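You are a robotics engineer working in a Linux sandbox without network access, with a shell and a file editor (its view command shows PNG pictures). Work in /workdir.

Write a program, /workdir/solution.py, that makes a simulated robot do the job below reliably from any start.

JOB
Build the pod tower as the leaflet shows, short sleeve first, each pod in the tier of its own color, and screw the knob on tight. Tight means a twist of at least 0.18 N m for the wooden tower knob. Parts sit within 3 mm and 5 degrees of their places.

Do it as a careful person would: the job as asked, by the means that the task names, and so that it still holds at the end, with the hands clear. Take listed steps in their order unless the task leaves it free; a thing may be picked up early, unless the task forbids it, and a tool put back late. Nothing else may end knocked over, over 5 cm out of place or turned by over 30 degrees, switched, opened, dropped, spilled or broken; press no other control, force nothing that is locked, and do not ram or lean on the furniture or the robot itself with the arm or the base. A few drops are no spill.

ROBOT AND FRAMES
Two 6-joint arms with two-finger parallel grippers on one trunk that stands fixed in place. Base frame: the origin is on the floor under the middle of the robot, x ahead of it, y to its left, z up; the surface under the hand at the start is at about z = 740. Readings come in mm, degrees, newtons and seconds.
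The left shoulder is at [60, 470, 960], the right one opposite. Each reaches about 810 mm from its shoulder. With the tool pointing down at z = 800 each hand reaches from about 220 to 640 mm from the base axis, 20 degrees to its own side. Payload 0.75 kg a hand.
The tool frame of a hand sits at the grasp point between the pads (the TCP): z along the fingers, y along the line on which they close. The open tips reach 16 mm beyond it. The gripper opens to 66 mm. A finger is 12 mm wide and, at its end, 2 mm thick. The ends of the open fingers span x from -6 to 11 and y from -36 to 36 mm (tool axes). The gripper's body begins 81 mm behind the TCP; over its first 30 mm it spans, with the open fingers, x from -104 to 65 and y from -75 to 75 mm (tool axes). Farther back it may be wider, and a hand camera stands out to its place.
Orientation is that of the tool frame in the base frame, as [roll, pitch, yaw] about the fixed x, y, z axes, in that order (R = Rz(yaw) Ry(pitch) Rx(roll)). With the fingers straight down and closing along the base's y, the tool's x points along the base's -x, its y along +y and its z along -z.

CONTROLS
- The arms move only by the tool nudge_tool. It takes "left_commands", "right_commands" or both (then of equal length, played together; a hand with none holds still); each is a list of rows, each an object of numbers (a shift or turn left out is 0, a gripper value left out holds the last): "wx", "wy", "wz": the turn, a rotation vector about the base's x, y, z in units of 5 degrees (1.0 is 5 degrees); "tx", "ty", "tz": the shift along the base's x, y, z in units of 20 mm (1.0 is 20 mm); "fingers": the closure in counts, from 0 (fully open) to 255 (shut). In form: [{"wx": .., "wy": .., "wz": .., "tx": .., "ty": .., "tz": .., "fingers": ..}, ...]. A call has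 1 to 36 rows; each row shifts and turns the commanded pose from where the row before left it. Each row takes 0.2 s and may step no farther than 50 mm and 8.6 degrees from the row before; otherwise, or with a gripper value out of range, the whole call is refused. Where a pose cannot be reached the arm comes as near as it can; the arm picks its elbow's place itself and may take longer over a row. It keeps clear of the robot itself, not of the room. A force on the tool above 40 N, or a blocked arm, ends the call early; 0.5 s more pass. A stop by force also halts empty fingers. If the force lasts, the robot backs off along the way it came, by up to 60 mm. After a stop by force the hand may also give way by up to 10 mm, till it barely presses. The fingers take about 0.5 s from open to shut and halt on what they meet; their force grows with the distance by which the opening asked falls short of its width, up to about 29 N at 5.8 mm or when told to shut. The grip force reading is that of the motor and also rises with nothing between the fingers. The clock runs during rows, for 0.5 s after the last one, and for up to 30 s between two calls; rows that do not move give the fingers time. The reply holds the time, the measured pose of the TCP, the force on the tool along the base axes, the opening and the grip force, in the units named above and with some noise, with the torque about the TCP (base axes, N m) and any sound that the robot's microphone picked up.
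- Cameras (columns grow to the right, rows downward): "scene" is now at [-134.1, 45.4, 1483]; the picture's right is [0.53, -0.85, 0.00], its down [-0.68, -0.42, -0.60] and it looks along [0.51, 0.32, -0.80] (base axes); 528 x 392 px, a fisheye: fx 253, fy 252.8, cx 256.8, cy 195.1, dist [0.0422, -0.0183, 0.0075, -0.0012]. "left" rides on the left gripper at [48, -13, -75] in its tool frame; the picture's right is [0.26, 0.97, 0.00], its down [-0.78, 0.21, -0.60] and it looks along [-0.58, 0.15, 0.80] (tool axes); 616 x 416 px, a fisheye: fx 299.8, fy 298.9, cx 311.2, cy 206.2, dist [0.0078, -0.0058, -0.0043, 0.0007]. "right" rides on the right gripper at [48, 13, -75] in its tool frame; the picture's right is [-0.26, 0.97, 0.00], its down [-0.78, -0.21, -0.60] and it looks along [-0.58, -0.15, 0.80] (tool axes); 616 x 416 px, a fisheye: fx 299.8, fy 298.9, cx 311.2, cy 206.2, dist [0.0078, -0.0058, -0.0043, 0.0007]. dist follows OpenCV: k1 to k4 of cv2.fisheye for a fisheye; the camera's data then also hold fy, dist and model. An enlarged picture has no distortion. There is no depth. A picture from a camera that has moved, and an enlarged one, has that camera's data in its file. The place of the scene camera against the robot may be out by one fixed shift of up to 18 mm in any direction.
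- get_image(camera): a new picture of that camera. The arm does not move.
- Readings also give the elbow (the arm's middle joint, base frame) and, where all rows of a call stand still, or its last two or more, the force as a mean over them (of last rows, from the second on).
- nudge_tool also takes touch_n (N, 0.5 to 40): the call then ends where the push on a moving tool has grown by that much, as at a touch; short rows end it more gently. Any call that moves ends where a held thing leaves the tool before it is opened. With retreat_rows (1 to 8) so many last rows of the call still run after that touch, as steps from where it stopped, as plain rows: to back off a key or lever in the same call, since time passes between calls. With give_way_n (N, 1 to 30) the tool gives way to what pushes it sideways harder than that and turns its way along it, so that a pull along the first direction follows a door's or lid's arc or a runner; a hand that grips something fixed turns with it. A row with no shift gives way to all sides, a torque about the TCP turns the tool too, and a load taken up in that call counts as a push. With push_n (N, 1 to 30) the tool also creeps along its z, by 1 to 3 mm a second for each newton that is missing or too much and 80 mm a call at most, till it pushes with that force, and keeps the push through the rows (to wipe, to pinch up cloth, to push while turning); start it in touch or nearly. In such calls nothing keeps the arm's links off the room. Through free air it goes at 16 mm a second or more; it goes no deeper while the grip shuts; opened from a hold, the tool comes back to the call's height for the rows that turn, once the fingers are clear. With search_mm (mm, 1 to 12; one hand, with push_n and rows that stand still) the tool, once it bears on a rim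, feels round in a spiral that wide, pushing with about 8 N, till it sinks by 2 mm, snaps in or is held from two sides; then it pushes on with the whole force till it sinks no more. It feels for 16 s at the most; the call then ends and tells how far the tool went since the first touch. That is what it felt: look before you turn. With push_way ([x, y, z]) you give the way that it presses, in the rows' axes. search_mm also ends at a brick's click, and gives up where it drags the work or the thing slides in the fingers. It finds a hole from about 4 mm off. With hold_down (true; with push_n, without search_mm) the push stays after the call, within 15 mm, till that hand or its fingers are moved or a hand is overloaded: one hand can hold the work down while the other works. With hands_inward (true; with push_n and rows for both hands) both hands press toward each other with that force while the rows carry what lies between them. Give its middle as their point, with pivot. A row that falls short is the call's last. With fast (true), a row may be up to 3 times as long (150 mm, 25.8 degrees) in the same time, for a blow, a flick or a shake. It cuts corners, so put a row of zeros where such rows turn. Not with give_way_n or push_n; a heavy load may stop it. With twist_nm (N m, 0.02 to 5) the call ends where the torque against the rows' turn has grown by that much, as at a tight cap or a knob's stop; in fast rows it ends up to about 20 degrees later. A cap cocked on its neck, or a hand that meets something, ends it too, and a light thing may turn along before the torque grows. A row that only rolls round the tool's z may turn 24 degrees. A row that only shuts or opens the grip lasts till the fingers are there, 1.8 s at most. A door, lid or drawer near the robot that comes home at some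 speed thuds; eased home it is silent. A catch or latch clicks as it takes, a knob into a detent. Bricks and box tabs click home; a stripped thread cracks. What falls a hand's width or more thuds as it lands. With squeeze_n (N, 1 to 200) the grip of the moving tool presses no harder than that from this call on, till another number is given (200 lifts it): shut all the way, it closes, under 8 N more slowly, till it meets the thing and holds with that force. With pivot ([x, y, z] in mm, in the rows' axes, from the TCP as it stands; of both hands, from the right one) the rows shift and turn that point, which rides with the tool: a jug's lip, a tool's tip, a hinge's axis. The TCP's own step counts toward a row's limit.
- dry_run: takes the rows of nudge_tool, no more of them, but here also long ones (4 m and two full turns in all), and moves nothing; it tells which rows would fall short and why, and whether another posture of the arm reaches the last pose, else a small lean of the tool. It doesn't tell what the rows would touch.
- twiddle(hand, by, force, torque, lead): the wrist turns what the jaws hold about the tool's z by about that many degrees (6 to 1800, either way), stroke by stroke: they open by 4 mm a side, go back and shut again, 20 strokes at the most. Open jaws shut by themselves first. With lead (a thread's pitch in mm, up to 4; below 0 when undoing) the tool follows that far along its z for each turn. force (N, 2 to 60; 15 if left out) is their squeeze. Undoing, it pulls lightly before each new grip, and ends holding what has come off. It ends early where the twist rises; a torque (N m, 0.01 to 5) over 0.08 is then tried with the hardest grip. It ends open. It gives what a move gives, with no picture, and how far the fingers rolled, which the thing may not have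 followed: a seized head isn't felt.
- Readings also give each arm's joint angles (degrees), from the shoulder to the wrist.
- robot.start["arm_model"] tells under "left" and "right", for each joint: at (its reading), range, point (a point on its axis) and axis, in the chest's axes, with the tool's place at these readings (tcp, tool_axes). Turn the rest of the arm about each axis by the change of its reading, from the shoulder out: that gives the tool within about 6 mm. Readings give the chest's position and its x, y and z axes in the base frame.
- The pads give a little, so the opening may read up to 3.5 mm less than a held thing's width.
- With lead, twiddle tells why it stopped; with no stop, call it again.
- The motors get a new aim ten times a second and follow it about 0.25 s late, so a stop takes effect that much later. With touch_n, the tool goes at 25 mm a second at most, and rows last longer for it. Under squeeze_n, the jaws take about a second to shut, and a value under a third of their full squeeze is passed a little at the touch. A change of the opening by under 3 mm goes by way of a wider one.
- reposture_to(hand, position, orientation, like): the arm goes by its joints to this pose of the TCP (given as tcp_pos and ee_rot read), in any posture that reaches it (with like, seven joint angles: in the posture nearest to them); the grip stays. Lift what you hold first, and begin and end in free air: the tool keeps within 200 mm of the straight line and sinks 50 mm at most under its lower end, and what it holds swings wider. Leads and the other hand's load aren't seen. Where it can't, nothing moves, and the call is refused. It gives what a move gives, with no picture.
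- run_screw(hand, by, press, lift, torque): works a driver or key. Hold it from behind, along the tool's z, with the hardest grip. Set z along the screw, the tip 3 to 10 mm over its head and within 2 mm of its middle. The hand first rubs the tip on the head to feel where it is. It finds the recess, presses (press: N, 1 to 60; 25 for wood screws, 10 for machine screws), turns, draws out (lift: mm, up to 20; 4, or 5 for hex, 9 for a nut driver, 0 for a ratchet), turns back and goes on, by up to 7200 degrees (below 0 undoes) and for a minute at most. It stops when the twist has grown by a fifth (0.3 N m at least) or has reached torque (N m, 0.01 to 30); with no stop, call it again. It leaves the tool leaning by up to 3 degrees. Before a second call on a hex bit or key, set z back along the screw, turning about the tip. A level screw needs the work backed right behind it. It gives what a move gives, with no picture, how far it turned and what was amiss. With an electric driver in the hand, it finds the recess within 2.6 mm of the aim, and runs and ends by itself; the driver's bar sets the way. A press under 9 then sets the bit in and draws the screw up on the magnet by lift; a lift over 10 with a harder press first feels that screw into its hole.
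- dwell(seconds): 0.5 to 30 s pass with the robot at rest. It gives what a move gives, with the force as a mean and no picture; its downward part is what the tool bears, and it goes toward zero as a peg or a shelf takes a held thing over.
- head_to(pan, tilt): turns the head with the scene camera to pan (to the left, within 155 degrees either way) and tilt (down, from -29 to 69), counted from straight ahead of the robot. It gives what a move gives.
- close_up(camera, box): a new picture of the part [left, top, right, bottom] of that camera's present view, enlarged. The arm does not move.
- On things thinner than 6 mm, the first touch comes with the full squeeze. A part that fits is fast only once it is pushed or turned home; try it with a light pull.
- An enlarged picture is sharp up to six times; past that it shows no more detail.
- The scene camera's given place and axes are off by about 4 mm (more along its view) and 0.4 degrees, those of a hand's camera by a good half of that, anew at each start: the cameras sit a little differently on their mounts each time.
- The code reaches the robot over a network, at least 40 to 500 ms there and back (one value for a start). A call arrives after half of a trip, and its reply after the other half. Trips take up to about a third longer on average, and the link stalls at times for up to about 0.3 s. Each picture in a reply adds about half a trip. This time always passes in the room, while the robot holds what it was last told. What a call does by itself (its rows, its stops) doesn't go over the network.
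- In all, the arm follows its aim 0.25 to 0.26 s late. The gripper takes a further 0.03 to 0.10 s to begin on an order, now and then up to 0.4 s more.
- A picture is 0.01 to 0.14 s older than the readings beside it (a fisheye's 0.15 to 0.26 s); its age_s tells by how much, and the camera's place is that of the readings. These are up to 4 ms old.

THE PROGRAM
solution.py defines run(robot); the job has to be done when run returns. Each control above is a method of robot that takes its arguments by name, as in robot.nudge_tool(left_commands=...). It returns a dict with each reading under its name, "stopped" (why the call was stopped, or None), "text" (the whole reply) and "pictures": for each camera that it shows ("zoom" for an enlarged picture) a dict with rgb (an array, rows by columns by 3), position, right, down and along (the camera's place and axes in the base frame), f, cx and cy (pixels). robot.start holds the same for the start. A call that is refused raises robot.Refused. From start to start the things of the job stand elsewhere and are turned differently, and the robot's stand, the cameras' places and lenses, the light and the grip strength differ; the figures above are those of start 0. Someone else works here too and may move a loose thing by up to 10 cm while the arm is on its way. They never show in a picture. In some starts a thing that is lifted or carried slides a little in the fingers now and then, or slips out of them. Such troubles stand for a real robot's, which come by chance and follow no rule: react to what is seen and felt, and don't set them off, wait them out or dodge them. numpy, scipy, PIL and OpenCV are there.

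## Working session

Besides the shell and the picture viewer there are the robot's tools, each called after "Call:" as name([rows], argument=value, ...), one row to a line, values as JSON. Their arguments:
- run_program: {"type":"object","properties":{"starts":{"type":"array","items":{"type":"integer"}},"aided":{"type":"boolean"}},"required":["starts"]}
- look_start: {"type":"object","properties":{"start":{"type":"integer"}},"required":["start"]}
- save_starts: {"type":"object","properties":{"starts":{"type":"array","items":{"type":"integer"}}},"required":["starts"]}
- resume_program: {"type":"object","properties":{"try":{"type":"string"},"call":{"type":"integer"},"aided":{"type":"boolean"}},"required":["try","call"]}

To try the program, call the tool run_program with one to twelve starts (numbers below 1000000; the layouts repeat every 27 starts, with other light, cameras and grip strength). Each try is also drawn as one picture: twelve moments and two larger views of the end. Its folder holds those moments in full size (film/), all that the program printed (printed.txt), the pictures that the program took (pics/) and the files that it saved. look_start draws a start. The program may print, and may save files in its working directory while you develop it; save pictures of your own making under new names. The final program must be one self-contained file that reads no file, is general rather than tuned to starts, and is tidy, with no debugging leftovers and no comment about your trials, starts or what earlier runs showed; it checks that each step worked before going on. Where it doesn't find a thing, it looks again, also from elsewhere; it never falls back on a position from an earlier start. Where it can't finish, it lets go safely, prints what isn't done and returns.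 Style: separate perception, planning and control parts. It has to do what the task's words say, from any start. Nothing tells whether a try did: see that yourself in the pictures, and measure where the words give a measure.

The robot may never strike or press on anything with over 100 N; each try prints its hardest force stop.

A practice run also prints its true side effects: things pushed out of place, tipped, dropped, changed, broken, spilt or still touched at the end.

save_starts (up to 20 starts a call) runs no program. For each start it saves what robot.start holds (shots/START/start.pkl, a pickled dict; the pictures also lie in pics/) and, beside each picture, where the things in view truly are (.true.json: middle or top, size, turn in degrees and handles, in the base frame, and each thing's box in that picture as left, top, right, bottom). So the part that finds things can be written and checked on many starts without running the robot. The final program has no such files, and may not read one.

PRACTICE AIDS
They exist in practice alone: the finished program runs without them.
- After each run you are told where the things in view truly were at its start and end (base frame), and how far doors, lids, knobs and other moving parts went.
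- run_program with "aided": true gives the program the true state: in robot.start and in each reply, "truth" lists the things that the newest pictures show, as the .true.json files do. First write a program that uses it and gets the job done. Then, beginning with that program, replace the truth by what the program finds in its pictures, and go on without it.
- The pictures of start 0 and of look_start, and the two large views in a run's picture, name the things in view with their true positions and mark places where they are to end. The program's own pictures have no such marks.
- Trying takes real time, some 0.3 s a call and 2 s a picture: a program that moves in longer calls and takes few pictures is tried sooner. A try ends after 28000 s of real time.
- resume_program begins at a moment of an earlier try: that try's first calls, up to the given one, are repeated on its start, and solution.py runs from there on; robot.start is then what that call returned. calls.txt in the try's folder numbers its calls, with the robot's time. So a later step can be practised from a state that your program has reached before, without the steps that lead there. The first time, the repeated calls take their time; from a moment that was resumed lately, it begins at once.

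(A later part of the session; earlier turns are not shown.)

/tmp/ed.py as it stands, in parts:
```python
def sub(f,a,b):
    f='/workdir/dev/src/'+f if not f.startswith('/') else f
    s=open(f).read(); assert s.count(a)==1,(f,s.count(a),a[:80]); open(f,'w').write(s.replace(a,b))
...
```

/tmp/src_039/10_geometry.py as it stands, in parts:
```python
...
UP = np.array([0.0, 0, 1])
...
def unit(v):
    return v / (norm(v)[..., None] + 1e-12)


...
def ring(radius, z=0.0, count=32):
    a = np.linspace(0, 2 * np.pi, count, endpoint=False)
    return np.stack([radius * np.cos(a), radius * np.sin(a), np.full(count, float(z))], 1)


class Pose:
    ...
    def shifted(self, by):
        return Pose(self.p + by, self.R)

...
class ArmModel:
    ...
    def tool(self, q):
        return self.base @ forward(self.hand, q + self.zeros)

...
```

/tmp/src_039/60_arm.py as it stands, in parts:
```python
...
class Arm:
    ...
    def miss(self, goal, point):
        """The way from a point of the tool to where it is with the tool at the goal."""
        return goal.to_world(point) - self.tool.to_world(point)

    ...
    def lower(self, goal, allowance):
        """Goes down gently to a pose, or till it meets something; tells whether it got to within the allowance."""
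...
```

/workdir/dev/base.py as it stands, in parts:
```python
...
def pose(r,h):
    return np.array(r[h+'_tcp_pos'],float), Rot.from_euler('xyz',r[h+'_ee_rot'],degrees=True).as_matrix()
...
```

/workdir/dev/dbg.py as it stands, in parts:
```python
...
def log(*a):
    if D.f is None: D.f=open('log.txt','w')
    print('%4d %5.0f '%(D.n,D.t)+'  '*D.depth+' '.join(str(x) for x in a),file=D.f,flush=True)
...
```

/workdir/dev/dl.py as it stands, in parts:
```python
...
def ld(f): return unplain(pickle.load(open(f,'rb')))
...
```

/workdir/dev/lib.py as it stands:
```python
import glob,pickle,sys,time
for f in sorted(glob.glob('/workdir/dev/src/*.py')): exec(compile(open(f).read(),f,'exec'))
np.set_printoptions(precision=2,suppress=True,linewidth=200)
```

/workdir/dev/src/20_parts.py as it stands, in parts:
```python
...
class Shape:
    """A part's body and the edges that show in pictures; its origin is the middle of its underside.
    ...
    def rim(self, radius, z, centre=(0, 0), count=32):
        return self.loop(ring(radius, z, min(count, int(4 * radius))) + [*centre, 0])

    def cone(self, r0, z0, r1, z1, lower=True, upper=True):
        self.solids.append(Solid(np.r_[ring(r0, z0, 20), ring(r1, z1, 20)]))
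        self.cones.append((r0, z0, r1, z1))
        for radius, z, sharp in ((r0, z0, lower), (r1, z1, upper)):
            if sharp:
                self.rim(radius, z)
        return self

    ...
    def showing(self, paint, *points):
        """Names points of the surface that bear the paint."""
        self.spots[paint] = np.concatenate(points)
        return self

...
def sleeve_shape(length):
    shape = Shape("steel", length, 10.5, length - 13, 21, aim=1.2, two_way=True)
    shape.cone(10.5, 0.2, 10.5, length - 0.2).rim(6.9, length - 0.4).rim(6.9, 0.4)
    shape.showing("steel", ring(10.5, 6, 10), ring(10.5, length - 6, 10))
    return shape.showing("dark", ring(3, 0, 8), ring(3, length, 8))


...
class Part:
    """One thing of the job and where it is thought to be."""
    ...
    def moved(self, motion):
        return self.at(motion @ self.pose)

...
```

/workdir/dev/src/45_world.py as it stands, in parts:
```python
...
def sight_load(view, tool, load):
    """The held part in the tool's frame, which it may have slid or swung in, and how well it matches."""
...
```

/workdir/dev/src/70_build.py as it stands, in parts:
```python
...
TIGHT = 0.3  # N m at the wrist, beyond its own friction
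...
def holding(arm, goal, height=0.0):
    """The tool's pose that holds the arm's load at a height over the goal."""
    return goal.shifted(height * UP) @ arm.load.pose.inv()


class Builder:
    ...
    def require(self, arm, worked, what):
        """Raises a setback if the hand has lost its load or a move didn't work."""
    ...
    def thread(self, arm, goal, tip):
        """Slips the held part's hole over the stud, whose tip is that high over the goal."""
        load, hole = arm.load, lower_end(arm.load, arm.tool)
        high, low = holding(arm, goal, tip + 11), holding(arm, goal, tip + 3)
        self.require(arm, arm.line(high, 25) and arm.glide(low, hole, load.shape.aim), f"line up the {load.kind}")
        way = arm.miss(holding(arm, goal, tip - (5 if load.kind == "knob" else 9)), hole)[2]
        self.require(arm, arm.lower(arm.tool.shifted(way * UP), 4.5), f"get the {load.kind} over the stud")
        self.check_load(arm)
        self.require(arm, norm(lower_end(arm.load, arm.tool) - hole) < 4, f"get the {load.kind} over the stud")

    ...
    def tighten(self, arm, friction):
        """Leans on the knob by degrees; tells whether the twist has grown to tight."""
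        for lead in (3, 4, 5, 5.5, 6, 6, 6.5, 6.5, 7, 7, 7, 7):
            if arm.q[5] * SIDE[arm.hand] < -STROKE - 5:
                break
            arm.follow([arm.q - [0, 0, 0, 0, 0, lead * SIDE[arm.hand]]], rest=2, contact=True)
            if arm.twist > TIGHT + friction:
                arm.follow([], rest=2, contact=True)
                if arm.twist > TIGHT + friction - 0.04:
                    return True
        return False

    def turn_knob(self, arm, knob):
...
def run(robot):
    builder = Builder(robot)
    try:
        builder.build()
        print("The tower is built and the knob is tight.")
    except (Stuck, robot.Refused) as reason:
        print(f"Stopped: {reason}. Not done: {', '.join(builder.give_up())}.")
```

```bash
cd /workdir && cat > /tmp/bias.py <<'EOF'
exec(open('/workdir/dev/dl.py').read())
import re,sys
vec=lambda s:np.array(s.split(),float)
def cases(kind):
  for f in sorted(sum([glob.glob('/workdir/runs/%s_*/log.txt'%p) for p in ('036','037','038','039')],[])):
    L=open(f).read().split('\n'); d=os.path.dirname(f); cur=None
    for i,l in enumerate(L):
        m=re.search(r'pick T\((.*?)@.*tilt(\d+)',l)
        if m: cur=m.group(1)
        m=re.search(r'place Pl\((\w+) (post|thread)',l)
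        if m and cur==kind:
            blk=[]
            for x in L[i+1:]:
                if re.search(r'place Pl|survey|turn_knob',x): break
                blk.append(x)
            sl=[x for x in blk if 'sight_load' in x]; st=[x for x in blk if 'sight_tower' in x]
            if not(sl and st) or 'err' not in sl[0] or 'err' not in st[0]: continue
            a,r,tr_=ld(d+'/load_%04d.pkl'%int(sl[0].split()[0]))
            e=vec(re.search(r'err \[(.*?)\]',sl[0]).group(1))-vec(re.search(r'err \[(.*?)\]',st[0]).group(1))
            yield d[-3:],a,r[0].moved(a[1]).middle-e
def ferrule(r):
    return (Shape("brass", 12, 14, 6, 28, two_way=True).cone(r-0.7, 0, r, 0.7, upper=False)
    .cone(r, 0.7, r, 11.3).cone(r, 11.3, r-0.7, 12, lower=False).rim(4.3, 12).rim(4.3, 0)
    .showing("brass", ring(9.5, 12, 12), ring(9.5, 0, 12)))
def sleeve(length,r):
    shape = Shape("steel", length, 10.5, length - 13, 21, aim=1.2, two_way=True)
    shape.cone(r, 0.2, r, length - 0.2).rim(6.9, length - 0.4).rim(6.9, 0.4)
    shape.showing("steel", ring(10.5, 6, 10), ring(10.5, length - 6, 10))
    return shape.showing("dark", ring(3, 0, 8), ring(3, length, 8))
def knob(k):
    return Shape("wood", 34, 17, 23.5, 34).cone(11-k, 0, 11-k, 18, upper=False).cone(17-k, 18, 17-k, 29).cone(17-k, 29, 12-k, 34, lower=False).showing("wood", ring(8, 34, 10), ring(14.5, 31.5, 10), ring(14, 18, 10))
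V={'ferrule':[(r,ferrule(r)) for r in (14,13.9,13.8)],'short sleeve':[(r,sleeve(28,r)) for r in (10.5,10.4,10.3)],'long sleeve':[(r,sleeve(54,r)) for r in (10.5,10.4,10.3)],'knob':[(k,knob(k)) for k in (0,0.1,0.2)]}
for kind in sys.argv[1:]:
    cs=list(cases(kind))
    for name,shape in V[kind]:
        E=[]
        for n,a,true in cs:
            load=Part(kind,a[2].pose,shape); r,s=sight_load(a[0],a[1],load); p=r.moved(a[1]); ray=unit(p.middle-a[0].camera.pose.p); fw=unit(ray*[1,1,0])
            e=p.middle-true; E.append([e@ray,e@fw,e@np.cross(UP,fw),e[2],s])
        E=np.array(E); print(kind,name,len(E),'median ray,fw,side,z,match',np.median(E,0),'sd',E.std(0),'max fw',E[:,1].min().round(1),E[:,1].max().round(1),flush=True)
EOF
(python /tmp/bias.py ferrule knob > /tmp/b1.txt 2>&1 &) ; python /tmp/bias.py "short sleeve" "long sleeve"; sleep 5; cat /tmp/b1.txt
```

```text
short sleeve 10.5 25 median ray,fw,side,z,match [ 0.6  0.8 -0.2  0.6  0.9] sd [1.1 1.  0.4 0.6 0. ] max fw -0.8 2.7
short sleeve 10.4 25 median ray,fw,side,z,match [-0.   0.1 -0.2  0.6  0.9] sd [1.  1.  0.4 0.5 0. ] max fw -1.1 2.2
short sleeve 10.3 25 median ray,fw,side,z,match [-0.4 -0.  -0.2  0.8  0.9] sd [0.9 0.9 0.4 0.5 0. ] max fw -1.6 1.3
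long sleeve 10.5 24 median ray,fw,side,z,match [ 1.4  0.6 -0.1 -1.6  0.9] sd [1.  0.9 0.5 0.9 0. ] max fw -0.7 2.5
long sleeve 10.4 24 median ray,fw,side,z,match [ 1.2  0.2 -0.1 -1.3  0.9] sd [1.1 0.8 0.5 1.1 0. ] max fw -1.1 2.4
long sleeve 10.3 24 median ray,fw,side,z,match [ 1.   0.1 -0.1 -1.2  0.9] sd [1.  0.5 0.5 1.  0. ] max fw -1.2 1.2
ferrule 14 27 median ray,fw,side,z,match [ 0.6  0.  -0.2 -0.7  0.9] sd [0.8 0.7 0.6 0.7 0. ] max fw -1.5 1.2
ferrule 13.9 27 median ray,fw,side,z,match [ 0.3 -0.2 -0.2 -0.3  0.9] sd [0.7 0.6 0.6 0.7 0. ] max fw -1.3 1.0
ferrule 13.8 27 median ray,fw,side,z,match [-0.4 -0.6 -0.2 -0.2  0.9] sd [0.8 0.6 0.6 0.8 0. ] max fw -1.9 0.8
knob 0 25 median ray,fw,side,z,match [ 1.1  0.1 -0.1 -1.1  0.9] sd [0.6 0.5 0.6 0.5 0. ] max fw -0.7 1.0
knob 0.1 25 median ray,fw,side,z,match [ 0.6 -0.1 -0.1 -0.7  0.9] sd [0.6 0.5 0.6 0.5 0. ] max fw -1.0 0.8
```

```bash
cd /workdir && cp -r dev/src /tmp/src_041 && python - <<'EOF'
exec(open('/tmp/ed.py').read())
import inspect; print(open('/tmp/ed.py').read())
EOF
cat dev/src/00_head.py; grep -n "\.tight" dev/src/*.py dev/dbg.py
```

```text
def sub(f,a,b):
    f='/workdir/dev/src/'+f if not f.startswith('/') else f
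    s=open(f).read(); assert s.count(a)==1,(f,s.count(a),a[:80]); open(f,'w').write(s.replace(a,b))
def between(f,a,b,new):
    f='/workdir/dev/src/'+f if not f.startswith('/') else f
    s=open(f).read(); i=s.index(a); j=len(s) if b is None else s.index(b,i); open(f,'w').write(s[:i]+new+s[j:])

"""Builds the pod tower: short sleeve, red tier, red pods, long sleeve, green tier,
green pods, ferrule and knob, on the post of the foot.

Lengths are in mm and angles in degrees, in the robot's base frame, unless noted.
"""
import copy
import itertools
from collections import Counter
from contextlib import suppress
from dataclasses import dataclass, replace

import cv2
import numpy as np
from scipy.optimize import least_squares, linear_sum_assignment
from scipy.spatial import ConvexHull
from scipy.spatial.transform import Rotation

dev/src/70_build.py:43:        self.tight = False
dev/src/70_build.py:374:            elif self.tighten(arm, np.clip(np.median(frictions), 0, 0.1)):
dev/src/70_build.py:375:                self.tight = True
dev/src/70_build.py:472:            if self.tight and self.world.complete:
dev/src/70_build.py:505:                + ["screwing the knob down tight"] * (not (self.tight and self.world.complete)))
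```

```bash
cd /workdir && python - <<'EOF'
exec(open('/tmp/ed.py').read())
f='70_build.py'
sub(f,"        self.tight = False\n","        self.tightness = None  # the twist that the knob has borne, once it is tight\n")
sub(f,'''"""Leans on the knob by degrees; tells whether the twist has grown to tight."""''','''"""Leans on the knob by degrees; gives the twist that it bears, if that has grown to tight."""''')
sub(f,"""                if arm.twist > TIGHT + friction - 0.04:
                    return True
        return False
""","""                if arm.twist > TIGHT + friction - 0.04:
                    return arm.twist - friction
        return None
""")
sub(f,"""            elif self.tighten(arm, np.clip(np.median(frictions), 0, 0.1)):
                self.tight = True
""","""            elif twist := self.tighten(arm, np.clip(np.median(frictions), 0, 0.1)):
                self.tightness = twist
""")
sub(f,"if self.tight and self.world.complete:","if self.tightness and self.world.complete:")
sub(f,"(not (self.tight and self.world.complete))","(not (self.tightness and self.world.complete))")
sub(f,'''        print("The tower is built and the knob is tight.")
    except (Stuck, robot.Refused) as reason:
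''','''        print(f"The tower is built and the knob is tight, at {builder.tightness:.2f} N m.")
    except Exception as reason:  # whatever ends the job, the hands have to let go safely
''')
sub(f,'''        """Slips the held part's hole over the stud, whose tip is that high over the goal."""
''','''        """Slips the held part's hole over the stud, whose tip is that high over the goal.

        If it binds, it gets a second push, straight down from where the tip has guided it.
        """
''')
sub(f,'''        way = arm.miss(holding(arm, goal, tip - (5 if load.kind == "knob" else 9)), hole)[2]
        self.require(arm, arm.lower(arm.tool.shifted(way * UP), 4.5), f"get the {load.kind} over the stud")
''','''        entered = holding(arm, goal, tip - (5 if load.kind == "knob" else 9))
        pushes = (arm.lower(arm.tool.shifted(arm.miss(entered, hole)[2] * UP), 4.5) for _ in range(2))
        self.require(arm, any(pushes), f"get the {load.kind} over the stud")
''')
sub('20_parts.py',"shape.cone(10.5, 0.2, 10.5, length - 0.2)","shape.cone(10.35, 0.2, 10.35, length - 0.2)")
EOF
grep -n "10\.5" dev/src/*.py; ./mk.sh "LIMIT=3200; FUMBLE={'pod':0.12,'sleeve':0.25,'tier':0.25,'knob':0.3}; MAXF=3"
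```

```text
dev/src/20_parts.py:134:    shape = Shape("steel", length, 10.5, length - 13, 21, aim=1.2, two_way=True)
dev/src/20_parts.py:136:    shape.showing("steel", ring(10.5, 6, 10), ring(10.5, length - 6, 10))
2724 solution.py
```

Call:
run_program(starts=[205,208,149,150,151,152], aided=true)

```text
start 205: the program ran to its end; ended at 1664 s after 512 calls; force stops 0; side effects: none; picture: runs/042_start205/film.png
truly, at the start (base frame, mm): pod tower foot middle [441.0, 26.0, 824.0], turned 3.0 degrees; short spacer sleeve middle [291.0, 91.0, 754.0], turned 166.0 degrees; red tower tier middle [555.0, 215.0, 752.0], turned 72.0 degrees; dark roast pod middle [285.0, 170.0, 762.0], turned 6.0 degrees; dark roast pod middle [304.0, -24.0, 762.0], turned 110.0 degrees; dark roast pod middle [611.0, 32.0, 762.0], turned 170.0 degrees; dark roast pod middle [425.0, 291.0, 762.0], turned -92.0 degrees; long spacer sleeve middle [264.0, -108.0, 767.0], turned -144.0 degrees; green tower tier middle [525.0, -140.0, 752.0], turned -6.0 degrees; decaf pod middle [333.0, -197.0, 762.0], turned 170.0 degrees; decaf pod middle [466.0, 407.0, 762.0], turned 158.0 degrees; decaf pod middle [323.0, 322.0, 762.0], turned -146.0 degrees; decaf pod middle [469.0, -304.0, 762.0], turned 95.0 degrees; brass ferrule middle [299.0, -266.0, 746.0], turned -38.0 degrees; wooden tower knob middle [420.0, 159.0, 757.0], turned 39.0 degrees; whole shallot middle [322.0, -451.0, 755.0], turned -20.0 degrees
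truly, at the end (base frame, mm): pod tower foot middle [394.0, 80.0, 824.0], turned 3.0 degrees; short spacer sleeve middle [395.0, 80.0, 768.0], turned 179.0 degrees; red tower tier middle [297.0, 74.0, 761.0], turned 93.0 degrees; dark roast pod middle [285.0, 170.0, 762.0], turned 6.0 degrees; dark roast pod middle [304.0, -24.0, 762.0], turned 110.0 degrees; dark roast pod middle [611.0, 32.0, 762.0], turned 170.0 degrees; dark roast pod middle [425.0, 291.0, 762.0], turned -92.0 degrees; long spacer sleeve middle [264.0, -108.0, 767.0], turned -144.0 degrees; green tower tier middle [525.0, -140.0, 752.0], turned -6.0 degrees; decaf pod middle [333.0, -197.0, 762.0], turned 170.0 degrees; decaf pod middle [466.0, 407.0, 762.0], turned 158.0 degrees; decaf pod middle [323.0, 322.0, 762.0], turned -146.0 degrees; decaf pod middle [469.0, -304.0, 762.0], turned 95.0 degrees; brass ferrule middle [299.0, -266.0, 746.0], turned -38.0 degrees; wooden tower knob middle [372.0, 224.0, 757.0], turned 53.0 degrees; whole shallot middle [322.0, -451.0, 755.0], turned -20.0 degrees
truly, parts that move: brown mailer left lid wing turns from 90 (shut) to 0 (open) degrees: 0 at the start, 0 to 0 on the way, 0 at the end
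Setback: the red tier slipped out of the fingers.
Setback: could not find the red tier.
Setback: could not find the red tier.
Setback: could not find the red tier.
Setback: could not find the red tier.
Setback: could not find the red tier.
Setback: could not find the red tier.
Setback: could not find the red tier.
Stopped: could not find the red tier. Not done: red tier, red pod, long sleeve, green tier, green pod, ferrule, knob, screwing the knob down tight.

start 208: the program ran to its end; ended at 1573 s after 673 calls; force stops 0; side effects: none; picture: runs/042_start208/film.png
truly, at the start (base frame, mm): pod tower foot middle [566.0, -2.0, 824.0], turned -157.0 degrees; short spacer sleeve middle [397.0, -121.0, 754.0], turned -78.0 degrees; red tower tier middle [607.0, 167.0, 752.0], turned -82.0 degrees; dark roast pod middle [429.0, 151.0, 762.0], turned 62.0 degrees; dark roast pod middle [346.0, -184.0, 762.0], turned 19.0 degrees; dark roast pod middle [493.0, -140.0, 762.0], turned 104.0 degrees; dark roast pod middle [580.0, 297.0, 762.0], turned 149.0 degrees; long spacer sleeve middle [378.0, 21.0, 767.0], turned -127.0 degrees; green tower tier middle [618.0, -165.0, 752.0], turned 95.0 degrees; decaf pod middle [430.0, -224.0, 762.0], turned 172.0 degrees; decaf pod middle [376.0, 234.0, 762.0], turned 97.0 degrees; decaf pod middle [433.0, 329.0, 762.0], turned -120.0 degrees; decaf pod middle [507.0, -404.0, 762.0], turned -120.0 degrees; brass ferrule middle [416.0, -36.0, 746.0], turned 91.0 degrees; wooden tower knob middle [597.0, -353.0, 757.0], turned -174.0 degrees; whole shallot middle [422.0, -501.0, 755.0], turned -20.0 degrees
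truly, at the end (base frame, mm): pod tower foot middle [416.0, 92.0, 824.0], turned -158.0 degrees; red tower tier middle [416.0, 91.0, 794.0], turned 113.0 degrees; dark roast pod middle [434.0, 136.0, 782.0], turned 80.0 degrees; dark roast pod middle [399.0, 47.0, 782.0], turned -95.0 degrees; dark roast pod middle [460.0, 74.0, 782.0], turned -153.0 degrees; dark roast pod middle [372.0, 110.0, 782.0], turned -112.0 degrees; green tower tier middle [416.0, 91.0, 872.0], turned 112.0 degrees; decaf pod middle [396.0, 47.0, 860.0], turned -30.0 degrees; decaf pod middle [460.0, 72.0, 860.0], turned 89.0 degrees; decaf pod middle [371.0, 110.0, 860.0], turned 157.0 degrees; decaf pod middle [434.0, 135.0, 860.0], turned 52.0 degrees; brass ferrule middle [416.0, 91.0, 890.0], turned 9.0 degrees; wooden tower knob middle [416.0, 92.0, 913.0], turned -76.0 degrees; whole shallot middle [422.0, -501.0, 755.0], turned -20.0 degrees; brown mailer left front ear middle [393.0, -684.0, 741.0], turned to -0.0 degrees (shut 90.0, open 0.0); brown mailer left inner wall middle [493.0, -611.0, 741.0], turned to 0.0 degrees (shut 90.0, open 0.0)
truly, parts that move: brown mailer left front ear turns from 90 (shut) to 0 (open) degrees: -0 at the start, -0 to -0 on the way, -0 at the end; brown mailer left inner wall turns from 90 (shut) to 0 (open) degrees: 0 at the start, 0 to 0 on the way, 0 at the end
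Setback: the long sleeve slipped out of the fingers.
Setback: the short sleeve slipped out of the fingers.
Setback: the short sleeve slipped out of the fingers.
The tower is built and the knob is tight, at 0.33 N m.

start 149: the program ran to its end; ended at 1011 s after 439 calls; force stops 0; side effects: tower tier0 on the floor; picture: runs/042_start149/film.png
truly, at the start (base frame, mm): pod tower foot middle [461.0, -52.0, 824.0], turned -93.0 degrees; short spacer sleeve middle [641.0, -179.0, 754.0], turned 19.0 degrees; red tower tier middle [541.0, 115.0, 752.0], turned -72.0 degrees; dark roast pod middle [659.0, 240.0, 762.0], turned -78.0 degrees; dark roast pod middle [350.0, -263.0, 762.0], turned 11.0 degrees; dark roast pod middle [408.0, -165.0, 762.0], turned -98.0 degrees; dark roast pod middle [314.0, 16.0, 762.0], turned 83.0 degrees; long spacer sleeve middle [311.0, -118.0, 767.0], turned 148.0 degrees; green tower tier middle [591.0, -316.0, 752.0], turned 1.0 degrees; decaf pod middle [576.0, -155.0, 762.0], turned -155.0 degrees; decaf pod middle [490.0, 305.0, 762.0], turned -100.0 degrees; decaf pod middle [369.0, 88.0, 762.0], turned 89.0 degrees; decaf pod middle [369.0, -360.0, 762.0], turned 135.0 degrees; brass ferrule middle [416.0, -242.0, 746.0], turned 2.0 degrees; wooden tower knob middle [606.0, -18.0, 757.0], turned -72.0 degrees
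truly, at the end (base frame, mm): pod tower foot middle [407.0, -95.0, 824.0], turned -94.0 degrees; short spacer sleeve middle [407.0, -95.0, 768.0], turned -43.0 degrees; red tower tier middle [243.0, -127.0, 45.0], turned 178.0 degrees; dark roast pod middle [659.0, 240.0, 762.0], turned -78.0 degrees; dark roast pod middle [350.0, -263.0, 762.0], turned 11.0 degrees; dark roast pod middle [463.0, -322.0, 762.0], turned 76.0 degrees; dark roast pod middle [307.0, 28.0, 762.0], turned 34.0 degrees; long spacer sleeve middle [311.0, -118.0, 767.0], turned 148.0 degrees; green tower tier middle [591.0, -316.0, 752.0], turned 1.0 degrees; decaf pod middle [576.0, -155.0, 762.0], turned -155.0 degrees; decaf pod middle [490.0, 305.0, 762.0], turned -100.0 degrees; decaf pod middle [369.0, 88.0, 762.0], turned 89.0 degrees; decaf pod middle [369.0, -360.0, 762.0], turned 135.0 degrees; brass ferrule middle [416.0, -242.0, 746.0], turned 2.0 degrees; wooden tower knob middle [483.0, -419.0, 757.0], turned 123.0 degrees; whole shallot middle [372.0, -551.0, 755.0], turned -20.0 degrees
truly, parts that move: brown mailer left back ear turns from 90 (shut) to 0 (open) degrees: 0 at the start, 0 to 0 on the way, 0 at the end; brown mailer left front ear turns from 90 (shut) to 0 (open) degrees: -0 at the start, -0 to -0 on the way, -0 at the end; brown mailer left inner wall turns from 90 (shut) to 0 (open) degrees: 0 at the start, 0 to 0 on the way, 0 at the end
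Setback: the red pod slipped out of the fingers.
Setback: the red tier slipped out of the fingers.
Setback: could not find the red tier.
Setback: could not find the red tier.
Setback: could not find the red tier.
Setback: could not find the red tier.
Setback: could not find the red tier.
Setback: could not find the red tier.
Setback: could not find the red tier.
Stopped: could not find the red tier. Not done: red tier, red pod, long sleeve, green tier, green pod, ferrule, knob, screwing the knob down tight.

start 150: the program ran to its end; ended at 1819 s after 702 calls; force stops 0; side effects: none; picture: runs/042_start150/film.png
truly, at the start (base frame, mm): pod tower foot middle [577.0, -117.0, 824.0], turned -166.0 degrees; short spacer sleeve middle [457.0, -186.0, 754.0], turned -141.0 degrees; red tower tier middle [572.0, 201.0, 752.0], turned 0.0 degrees; dark roast pod middle [430.0, 302.0, 762.0], turned -4.0 degrees; dark roast pod middle [630.0, -352.0, 762.0], turned 76.0 degrees; dark roast pod middle [318.0, -355.0, 762.0], turned 134.0 degrees; dark roast pod middle [424.0, 223.0, 762.0], turned -175.0 degrees; long spacer sleeve middle [312.0, 40.0, 767.0], turned -176.0 degrees; green tower tier middle [512.0, -286.0, 752.0], turned -175.0 degrees; decaf pod middle [348.0, -103.0, 762.0], turned 16.0 degrees; decaf pod middle [321.0, 229.0, 762.0], turned 95.0 degrees; decaf pod middle [371.0, 53.0, 762.0], turned -55.0 degrees; decaf pod middle [491.0, -414.0, 762.0], turned -50.0 degrees; brass ferrule middle [310.0, -195.0, 746.0], turned -65.0 degrees; wooden tower knob middle [566.0, 43.0, 757.0], turned 87.0 degrees; whole shallot middle [372.0, -551.0, 755.0], turned -20.0 degrees
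truly, at the end (base frame, mm): pod tower foot middle [397.0, -109.0, 824.0], turned -167.0 degrees; red tower tier middle [397.0, -109.0, 794.0], turned 12.0 degrees; dark roast pod middle [436.0, -135.0, 782.0], turned 145.0 degrees; dark roast pod middle [370.0, -148.0, 782.0], turned -48.0 degrees; dark roast pod middle [356.0, -82.0, 782.0], turned -58.0 degrees; green tower tier middle [396.0, -109.0, 872.0], turned -76.0 degrees; decaf pod middle [421.0, -68.0, 860.0], turned -12.0 degrees; decaf pod middle [438.0, -134.0, 860.0], turned -147.0 degrees; decaf pod middle [372.0, -149.0, 860.0], turned -11.0 degrees; decaf pod middle [355.0, -83.0, 860.0], turned 10.0 degrees; brass ferrule middle [396.0, -108.0, 890.0], turned -132.0 degrees; wooden tower knob middle [397.0, -109.0, 913.0], turned 91.0 degrees; whole shallot middle [372.0, -551.0, 755.0], turned -20.0 degrees; brown mailer left inner wall middle [443.0, -661.0, 741.0], turned to 0.0 degrees (shut 90.0, open 0.0); brown mailer left front ear middle [343.0, -734.0, 741.0], turned to -0.0 degrees (shut 90.0, open 0.0); brown mailer left wall top middle [443.0, -695.0, 741.0], turned to 0.0 degrees (shut 90.0, open 0.0)
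truly, parts that move: brown mailer left inner wall turns from 90 (shut) to 0 (open) degrees: 0 at the start, 0 to 0 on the way, 0 at the end; brown mailer left front ear turns from 90 (shut) to 0 (open) degrees: -0 at the start, -0 to -0 on the way, -0 at the end; brown mailer left wall top turns from 90 (shut) to 0 (open) degrees: 0 at the start, 0 to 0 on the way, 0 at the end
Setback: the green pod is no longer where it was.
Setback: the short sleeve slipped out of the fingers.
Setback: the green pod slipped out of the fingers.
Setback: the red tier slipped out of the fingers.
The tower is built and the knob is tight, at 0.29 N m.

start 151: the program ran to its end; ended at 1450 s after 502 calls; force stops 0; side effects: none; picture: runs/042_start151/film.png
truly, at the start (base frame, mm): pod tower foot middle [441.0, 26.0, 824.0], turned 3.0 degrees; short spacer sleeve middle [291.0, 91.0, 754.0], turned 166.0 degrees; red tower tier middle [555.0, 215.0, 752.0], turned 72.0 degrees; dark roast pod middle [285.0, 170.0, 762.0], turned 6.0 degrees; dark roast pod middle [304.0, -24.0, 762.0], turned 110.0 degrees; dark roast pod middle [611.0, 32.0, 762.0], turned 170.0 degrees; dark roast pod middle [425.0, 291.0, 762.0], turned -92.0 degrees; long spacer sleeve middle [264.0, -108.0, 767.0], turned -144.0 degrees; green tower tier middle [525.0, -140.0, 752.0], turned -6.0 degrees; decaf pod middle [333.0, -197.0, 762.0], turned 170.0 degrees; decaf pod middle [466.0, 407.0, 762.0], turned 158.0 degrees; decaf pod middle [323.0, 322.0, 762.0], turned -146.0 degrees; decaf pod middle [469.0, -304.0, 762.0], turned 95.0 degrees; brass ferrule middle [299.0, -266.0, 746.0], turned -38.0 degrees; wooden tower knob middle [420.0, 159.0, 757.0], turned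 39.0 degrees
truly, at the end (base frame, mm): pod tower foot middle [397.0, 74.0, 824.0], turned 2.0 degrees; short spacer sleeve middle [397.0, 74.0, 768.0], turned 118.0 degrees; red tower tier middle [309.0, 47.0, 782.0], turned 102.0 degrees; dark roast pod middle [285.0, 170.0, 762.0], turned 6.0 degrees; dark roast pod middle [305.0, -22.0, 762.0], turned 112.0 degrees; dark roast pod middle [611.0, 32.0, 762.0], turned 170.0 degrees; dark roast pod middle [425.0, 291.0, 762.0], turned -92.0 degrees; long spacer sleeve middle [264.0, -108.0, 767.0], turned -144.0 degrees; green tower tier middle [525.0, -140.0, 752.0], turned -6.0 degrees; decaf pod middle [333.0, -197.0, 762.0], turned 170.0 degrees; decaf pod middle [466.0, 407.0, 762.0], turned 158.0 degrees; decaf pod middle [323.0, 322.0, 762.0], turned -146.0 degrees; decaf pod middle [469.0, -304.0, 762.0], turned 95.0 degrees; brass ferrule middle [299.0, -266.0, 746.0], turned -38.0 degrees; wooden tower knob middle [373.0, 222.0, 757.0], turned 38.0 degrees; whole shallot middle [322.0, -451.0, 755.0], turned -20.0 degrees
truly, parts that move: brown mailer left lid wing turns from 90 (shut) to 0 (open) degrees: 0 at the start, 0 to 0 on the way, 0 at the end
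Setback: the short sleeve slipped out of the fingers.
Setback: the red tier slipped out of the fingers.
Setback: could not find the red tier.
Setback: could not find the red tier.
Setback: could not find the red tier.
Setback: could not find the red tier.
Setback: could not find the red tier.
Setback: could not find the red tier.
Setback: could not find the red tier.
Stopped: could not find the red tier. Not done: red tier, red pod, long sleeve, green tier, green pod, ferrule, knob, screwing the knob down tight.

start 152: the program ran to its end; ended at 1123 s after 571 calls; force stops 0; side effects: none; picture: runs/042_start152/film.png
truly, at the start (base frame, mm): pod tower foot middle [511.0, 99.0, 824.0], turned -88.0 degrees; short spacer sleeve middle [328.0, 57.0, 754.0], turned 156.0 degrees; red tower tier middle [579.0, 270.0, 752.0], turned -92.0 degrees; dark roast pod middle [469.0, 488.0, 762.0], turned 99.0 degrees; dark roast pod middle [309.0, -190.0, 762.0], turned 148.0 degrees; dark roast pod middle [644.0, 97.0, 762.0], turned -120.0 degrees; dark roast pod middle [335.0, 123.0, 762.0], turned 1.0 degrees; long spacer sleeve middle [459.0, 302.0, 767.0], turned -117.0 degrees; green tower tier middle [584.0, -91.0, 752.0], turned -89.0 degrees; decaf pod middle [389.0, -32.0, 762.0], turned 90.0 degrees; decaf pod middle [397.0, 393.0, 762.0], turned -147.0 degrees; decaf pod middle [662.0, 395.0, 762.0], turned 84.0 degrees; decaf pod middle [514.0, -218.0, 762.0], turned -162.0 degrees; brass ferrule middle [326.0, 225.0, 746.0], turned 48.0 degrees; wooden tower knob middle [454.0, -74.0, 757.0], turned 81.0 degrees; whole shallot middle [372.0, -401.0, 755.0], turned -20.0 degrees
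truly, at the end (base frame, mm): pod tower foot middle [359.0, 90.0, 824.0], turned -87.0 degrees; red tower tier middle [359.0, 90.0, 794.0], turned 2.0 degrees; dark roast pod middle [326.0, 54.0, 782.0], turned 31.0 degrees; dark roast pod middle [394.0, 57.0, 782.0], turned 39.0 degrees; dark roast pod middle [323.0, 121.0, 782.0], turned 152.0 degrees; dark roast pod middle [391.0, 125.0, 782.0], turned 160.0 degrees; long spacer sleeve middle [358.0, 90.0, 833.0], turned -84.0 degrees; green tower tier middle [359.0, 90.0, 872.0], turned 3.0 degrees; decaf pod middle [392.0, 127.0, 860.0], turned 32.0 degrees; decaf pod middle [327.0, 55.0, 860.0], turned 112.0 degrees; decaf pod middle [395.0, 59.0, 860.0], turned 41.0 degrees; decaf pod middle [324.0, 123.0, 860.0], turned -83.0 degrees; brass ferrule middle [359.0, 90.0, 890.0], turned 171.0 degrees; wooden tower knob middle [359.0, 90.0, 913.0], turned 21.0 degrees; brown mailer left front ear middle [343.0, -584.0, 741.0], turned to -0.0 degrees (shut 90.0, open 0.0); whole shallot middle [372.0, -401.0, 755.0], turned -20.0 degrees
truly, parts that move: brown mailer left front ear turns from 90 (shut) to 0 (open) degrees: -0 at the start, -0 to -0 on the way, -0 at the end
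The tower is built and the knob is tight, at 0.28 N m.
```

```bash
cd /workdir; for s in 205 151 149; do echo "=== $s"; grep -n -A22 "pick T(red tier" runs/042_start$s/log.txt | cut -c1-230 | head -26; done
```

```text
=== 205
40: 123   294 pick T(red tier@[560.7 211.  740. ] tilt40 cost1.8 Pl(left post [398.3  76.9 782. ] rel10))
41- 126   302   sight_part red tier@[560.7 211.  740. ] => 0.84 moved [0.  0.9 1.5] err [ 5.8 -3.2  1.5] yaw -0.9 
42- 128   306   settle  => True miss [-0.2 -0.3  0.4] 
43- 129   308   fingers  => 18.4 
44- 130   310 place Pl(left post [398.3  76.9 782. ] rel10)
45- 133   319   STOP FUMBLE at [294.6  81.9 920.6]
46- 133   319   NOTE heard thud
47- 134   320   SETBACK the red tier slipped out of the fingers
48- 138   325 survey  => tower 2 loose 12 missing ['red tier'] | foot err [ 4.  -3.2  0. ] yaw 0.1 skews [] | TRUE red tier [([297.0, 74.0, 761.0], 8)] change 20042 (2s)
49- 138   325 seek red tier
50- 138   325   inspect red tier [676 591]
51- 148   350     find_stray  => 0.30 red tier@[221.7  50.3 900.4] err [-85.9 -23.7 144.8] yaw -10.7 lean 62.9/8 places 4 (90s)
52- 187   506   SETBACK could not find the red tier
53- 191   513 survey  => tower 2 loose 12 missing ['red tier'] | foot err [ 4.1 -3.2  0. ] yaw 0.1 skews [] | TRUE red tier [([297.0, 74.0, 761.0], 8)] change 20042 
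54- 191   513 seek red tier
55- 191   513   inspect red tier [676 591]
56- 201   537     find_stray  => 0.31 red tier@[222.9  58.8 902. ] err [-84.7 -15.2 146.5] yaw -5.9 lean 62.3/8 places 4 (96s)
57- 241   698   SETBACK could not find the red tier
58- 245   704 survey  => tower 2 loose 12 missing ['red tier'] | foot err [ 4.  -3.2  0. ] yaw 0.1 skews [] | TRUE red tier [([297.0, 74.0, 761.0], 8)] change 20042 
59- 245   704 seek red tier
60- 245   704   inspect red tier [676 591]
61- 255   728     find_stray  => 0.30 red tier@[223.5  56.8 903.5] err [-84.2 -17.2 148. ] yaw 19.1 lean 62.6/8 places 4 (98s)
62- 295   890   SETBACK could not find the red tier
=== 151
43: 126   293 pick T(red tier@[562.  210.2 740. ] tilt40 cost1.8 Pl(left post [402.   70.8 782. ] rel6))
44- 129   301   sight_part red tier@[562.  210.2 740. ] => 0.83 moved [ 1.  -0.7  1.9] err [ 8.  -5.4  1.9] yaw -0.9 
45- 131   305   settle  => True miss [ 0.6 -0.1  1. ] 
46- 132   306   fingers  => 18.4 
47- 133   308 place Pl(left post [402.   70.8 782. ] rel6)
48- 136   317   STOP FUMBLE at [312.1  31.2 922.6]
49- 136   317   NOTE heard thud
50- 137   318   SETBACK the red tier slipped out of the fingers
51- 141   323 survey  => tower 2 loose 12 missing ['red tier'] | foot err [ 4.8 -3.1 -0. ] yaw -0.1 skews [] | TRUE red tier [([309.0, 47.0, 782.0], 23)] change 20344 
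52- 141   323 seek red tier
53- 141   323   inspect red tier [706 564]
54- 150   344     find_stray  => 0.19 red tier@[273.4  35.4 843. ] err [-37.3  -5.6  71.2] yaw 0.5 lean 31.6/23 places 4 (82s)
55- 189   479   SETBACK could not find the red tier
56- 193   484 survey  => tower 2 loose 12 missing ['red tier'] | foot err [ 4.7 -3.1 -0. ] yaw -0.1 skews [] | TRUE red tier [([309.0, 47.0, 782.0], 23)] change 20344 
57- 193   484 seek red tier
58- 193   484   inspect red tier [706 564]
59- 202   505     find_stray  => 0.19 red tier@[283.5  34.2 838.8] err [-32.9 -19.4  63.6] yaw -3.5 lean 55.5/23 places 4 (83s)
60- 241   640   SETBACK could not find the red tier
61- 245   645 survey  => tower 2 loose 12 missing ['red tier'] | foot err [ 4.8 -3.1 -0. ] yaw -0.1 skews [] | TRUE red tier [([309.0, 47.0, 782.0], 23)] change 20344 
62- 245   645 seek red tier
63- 245   645   inspect red tier [706 564]
64- 254   665     find_stray  => 0.20 red tier@[277.4  29.2 840.5] err [-32.2 -14.5  70.1] yaw 2.6 lean 16.1/23 places 4 (85s)
65- 293   801   SETBACK could not find the red tier
=== 149
55: 155   362 pick T(red tier@[540.9 114.4 740. ] tilt40 cost1.6 Pl(left post [404.8 -95.2 782. ] rel10))
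56- 158   370   sight_part red tier@[540.9 114.4 740. ] => 0.91 moved [ 0.  -0.3  0.8] err [-0.1 -0.9  0.8] yaw -0.3 
57- 161   375   settle  => True miss [ 0.5 -0.8 -0.1] 
58- 162   376   fingers  => 18.2 
59- 163   378 place Pl(left post [404.8 -95.2 782. ] rel10)
60- 164   386   STOP FUMBLE at [ 316.   -93.6 1004.2]
61- 164   386   NOTE heard thud, thud
62- 165   387   SETBACK the red tier slipped out of the fingers
63- 169   392 survey  => tower 2 loose 12 missing ['red tier'] | foot err [-2.2 -0.2 -0. ] yaw -0.0 skews [] | TRUE red tier [([240.0, -125.0, 46.0], 23)] change 964 (3s)
64- 169   392 seek red tier
65- 204   477   SETBACK could not find the red tier
66- 208   481 survey  => tower 2 loose 12 missing ['red tier'] | foot err [-2.3 -0.2 -0. ] yaw -0.0 skews [] | TRUE red tier [([241.0, -125.0, 46.0], 22)] change 964 
67- 208   481 seek red tier
68- 243   565   SETBACK could not find the red tier
69- 247   570 survey  => tower 2 loose 12 missing ['red tier'] | foot err [-2.2 -0.2 -0. ] yaw -0.1 skews [] | TRUE red tier [([241.0, -126.0, 46.0], 22)] change 964 
70- 247   570 seek red tier
71- 282   653   SETBACK could not find the red tier
72- 286   658 survey  => tower 2 loose 12 missing ['red tier'] | foot err [-2.2 -0.1 -0. ] yaw -0.0 skews [] | TRUE red tier [([241.0, -126.0, 46.0], 22)] change 964 
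73- 286   658 seek red tier
74- 321   742   SETBACK could not find the red tier
75- 325   746 survey  => tower 2 loose 12 missing ['red tier'] | foot err [-2.2 -0.2 -0. ] yaw -0.0 skews [] | TRUE red tier [([242.0, -126.0, 46.0], 22)] change 964 
76- 325   746 seek red tier
77- 360   829   SETBACK could not find the red tier
```

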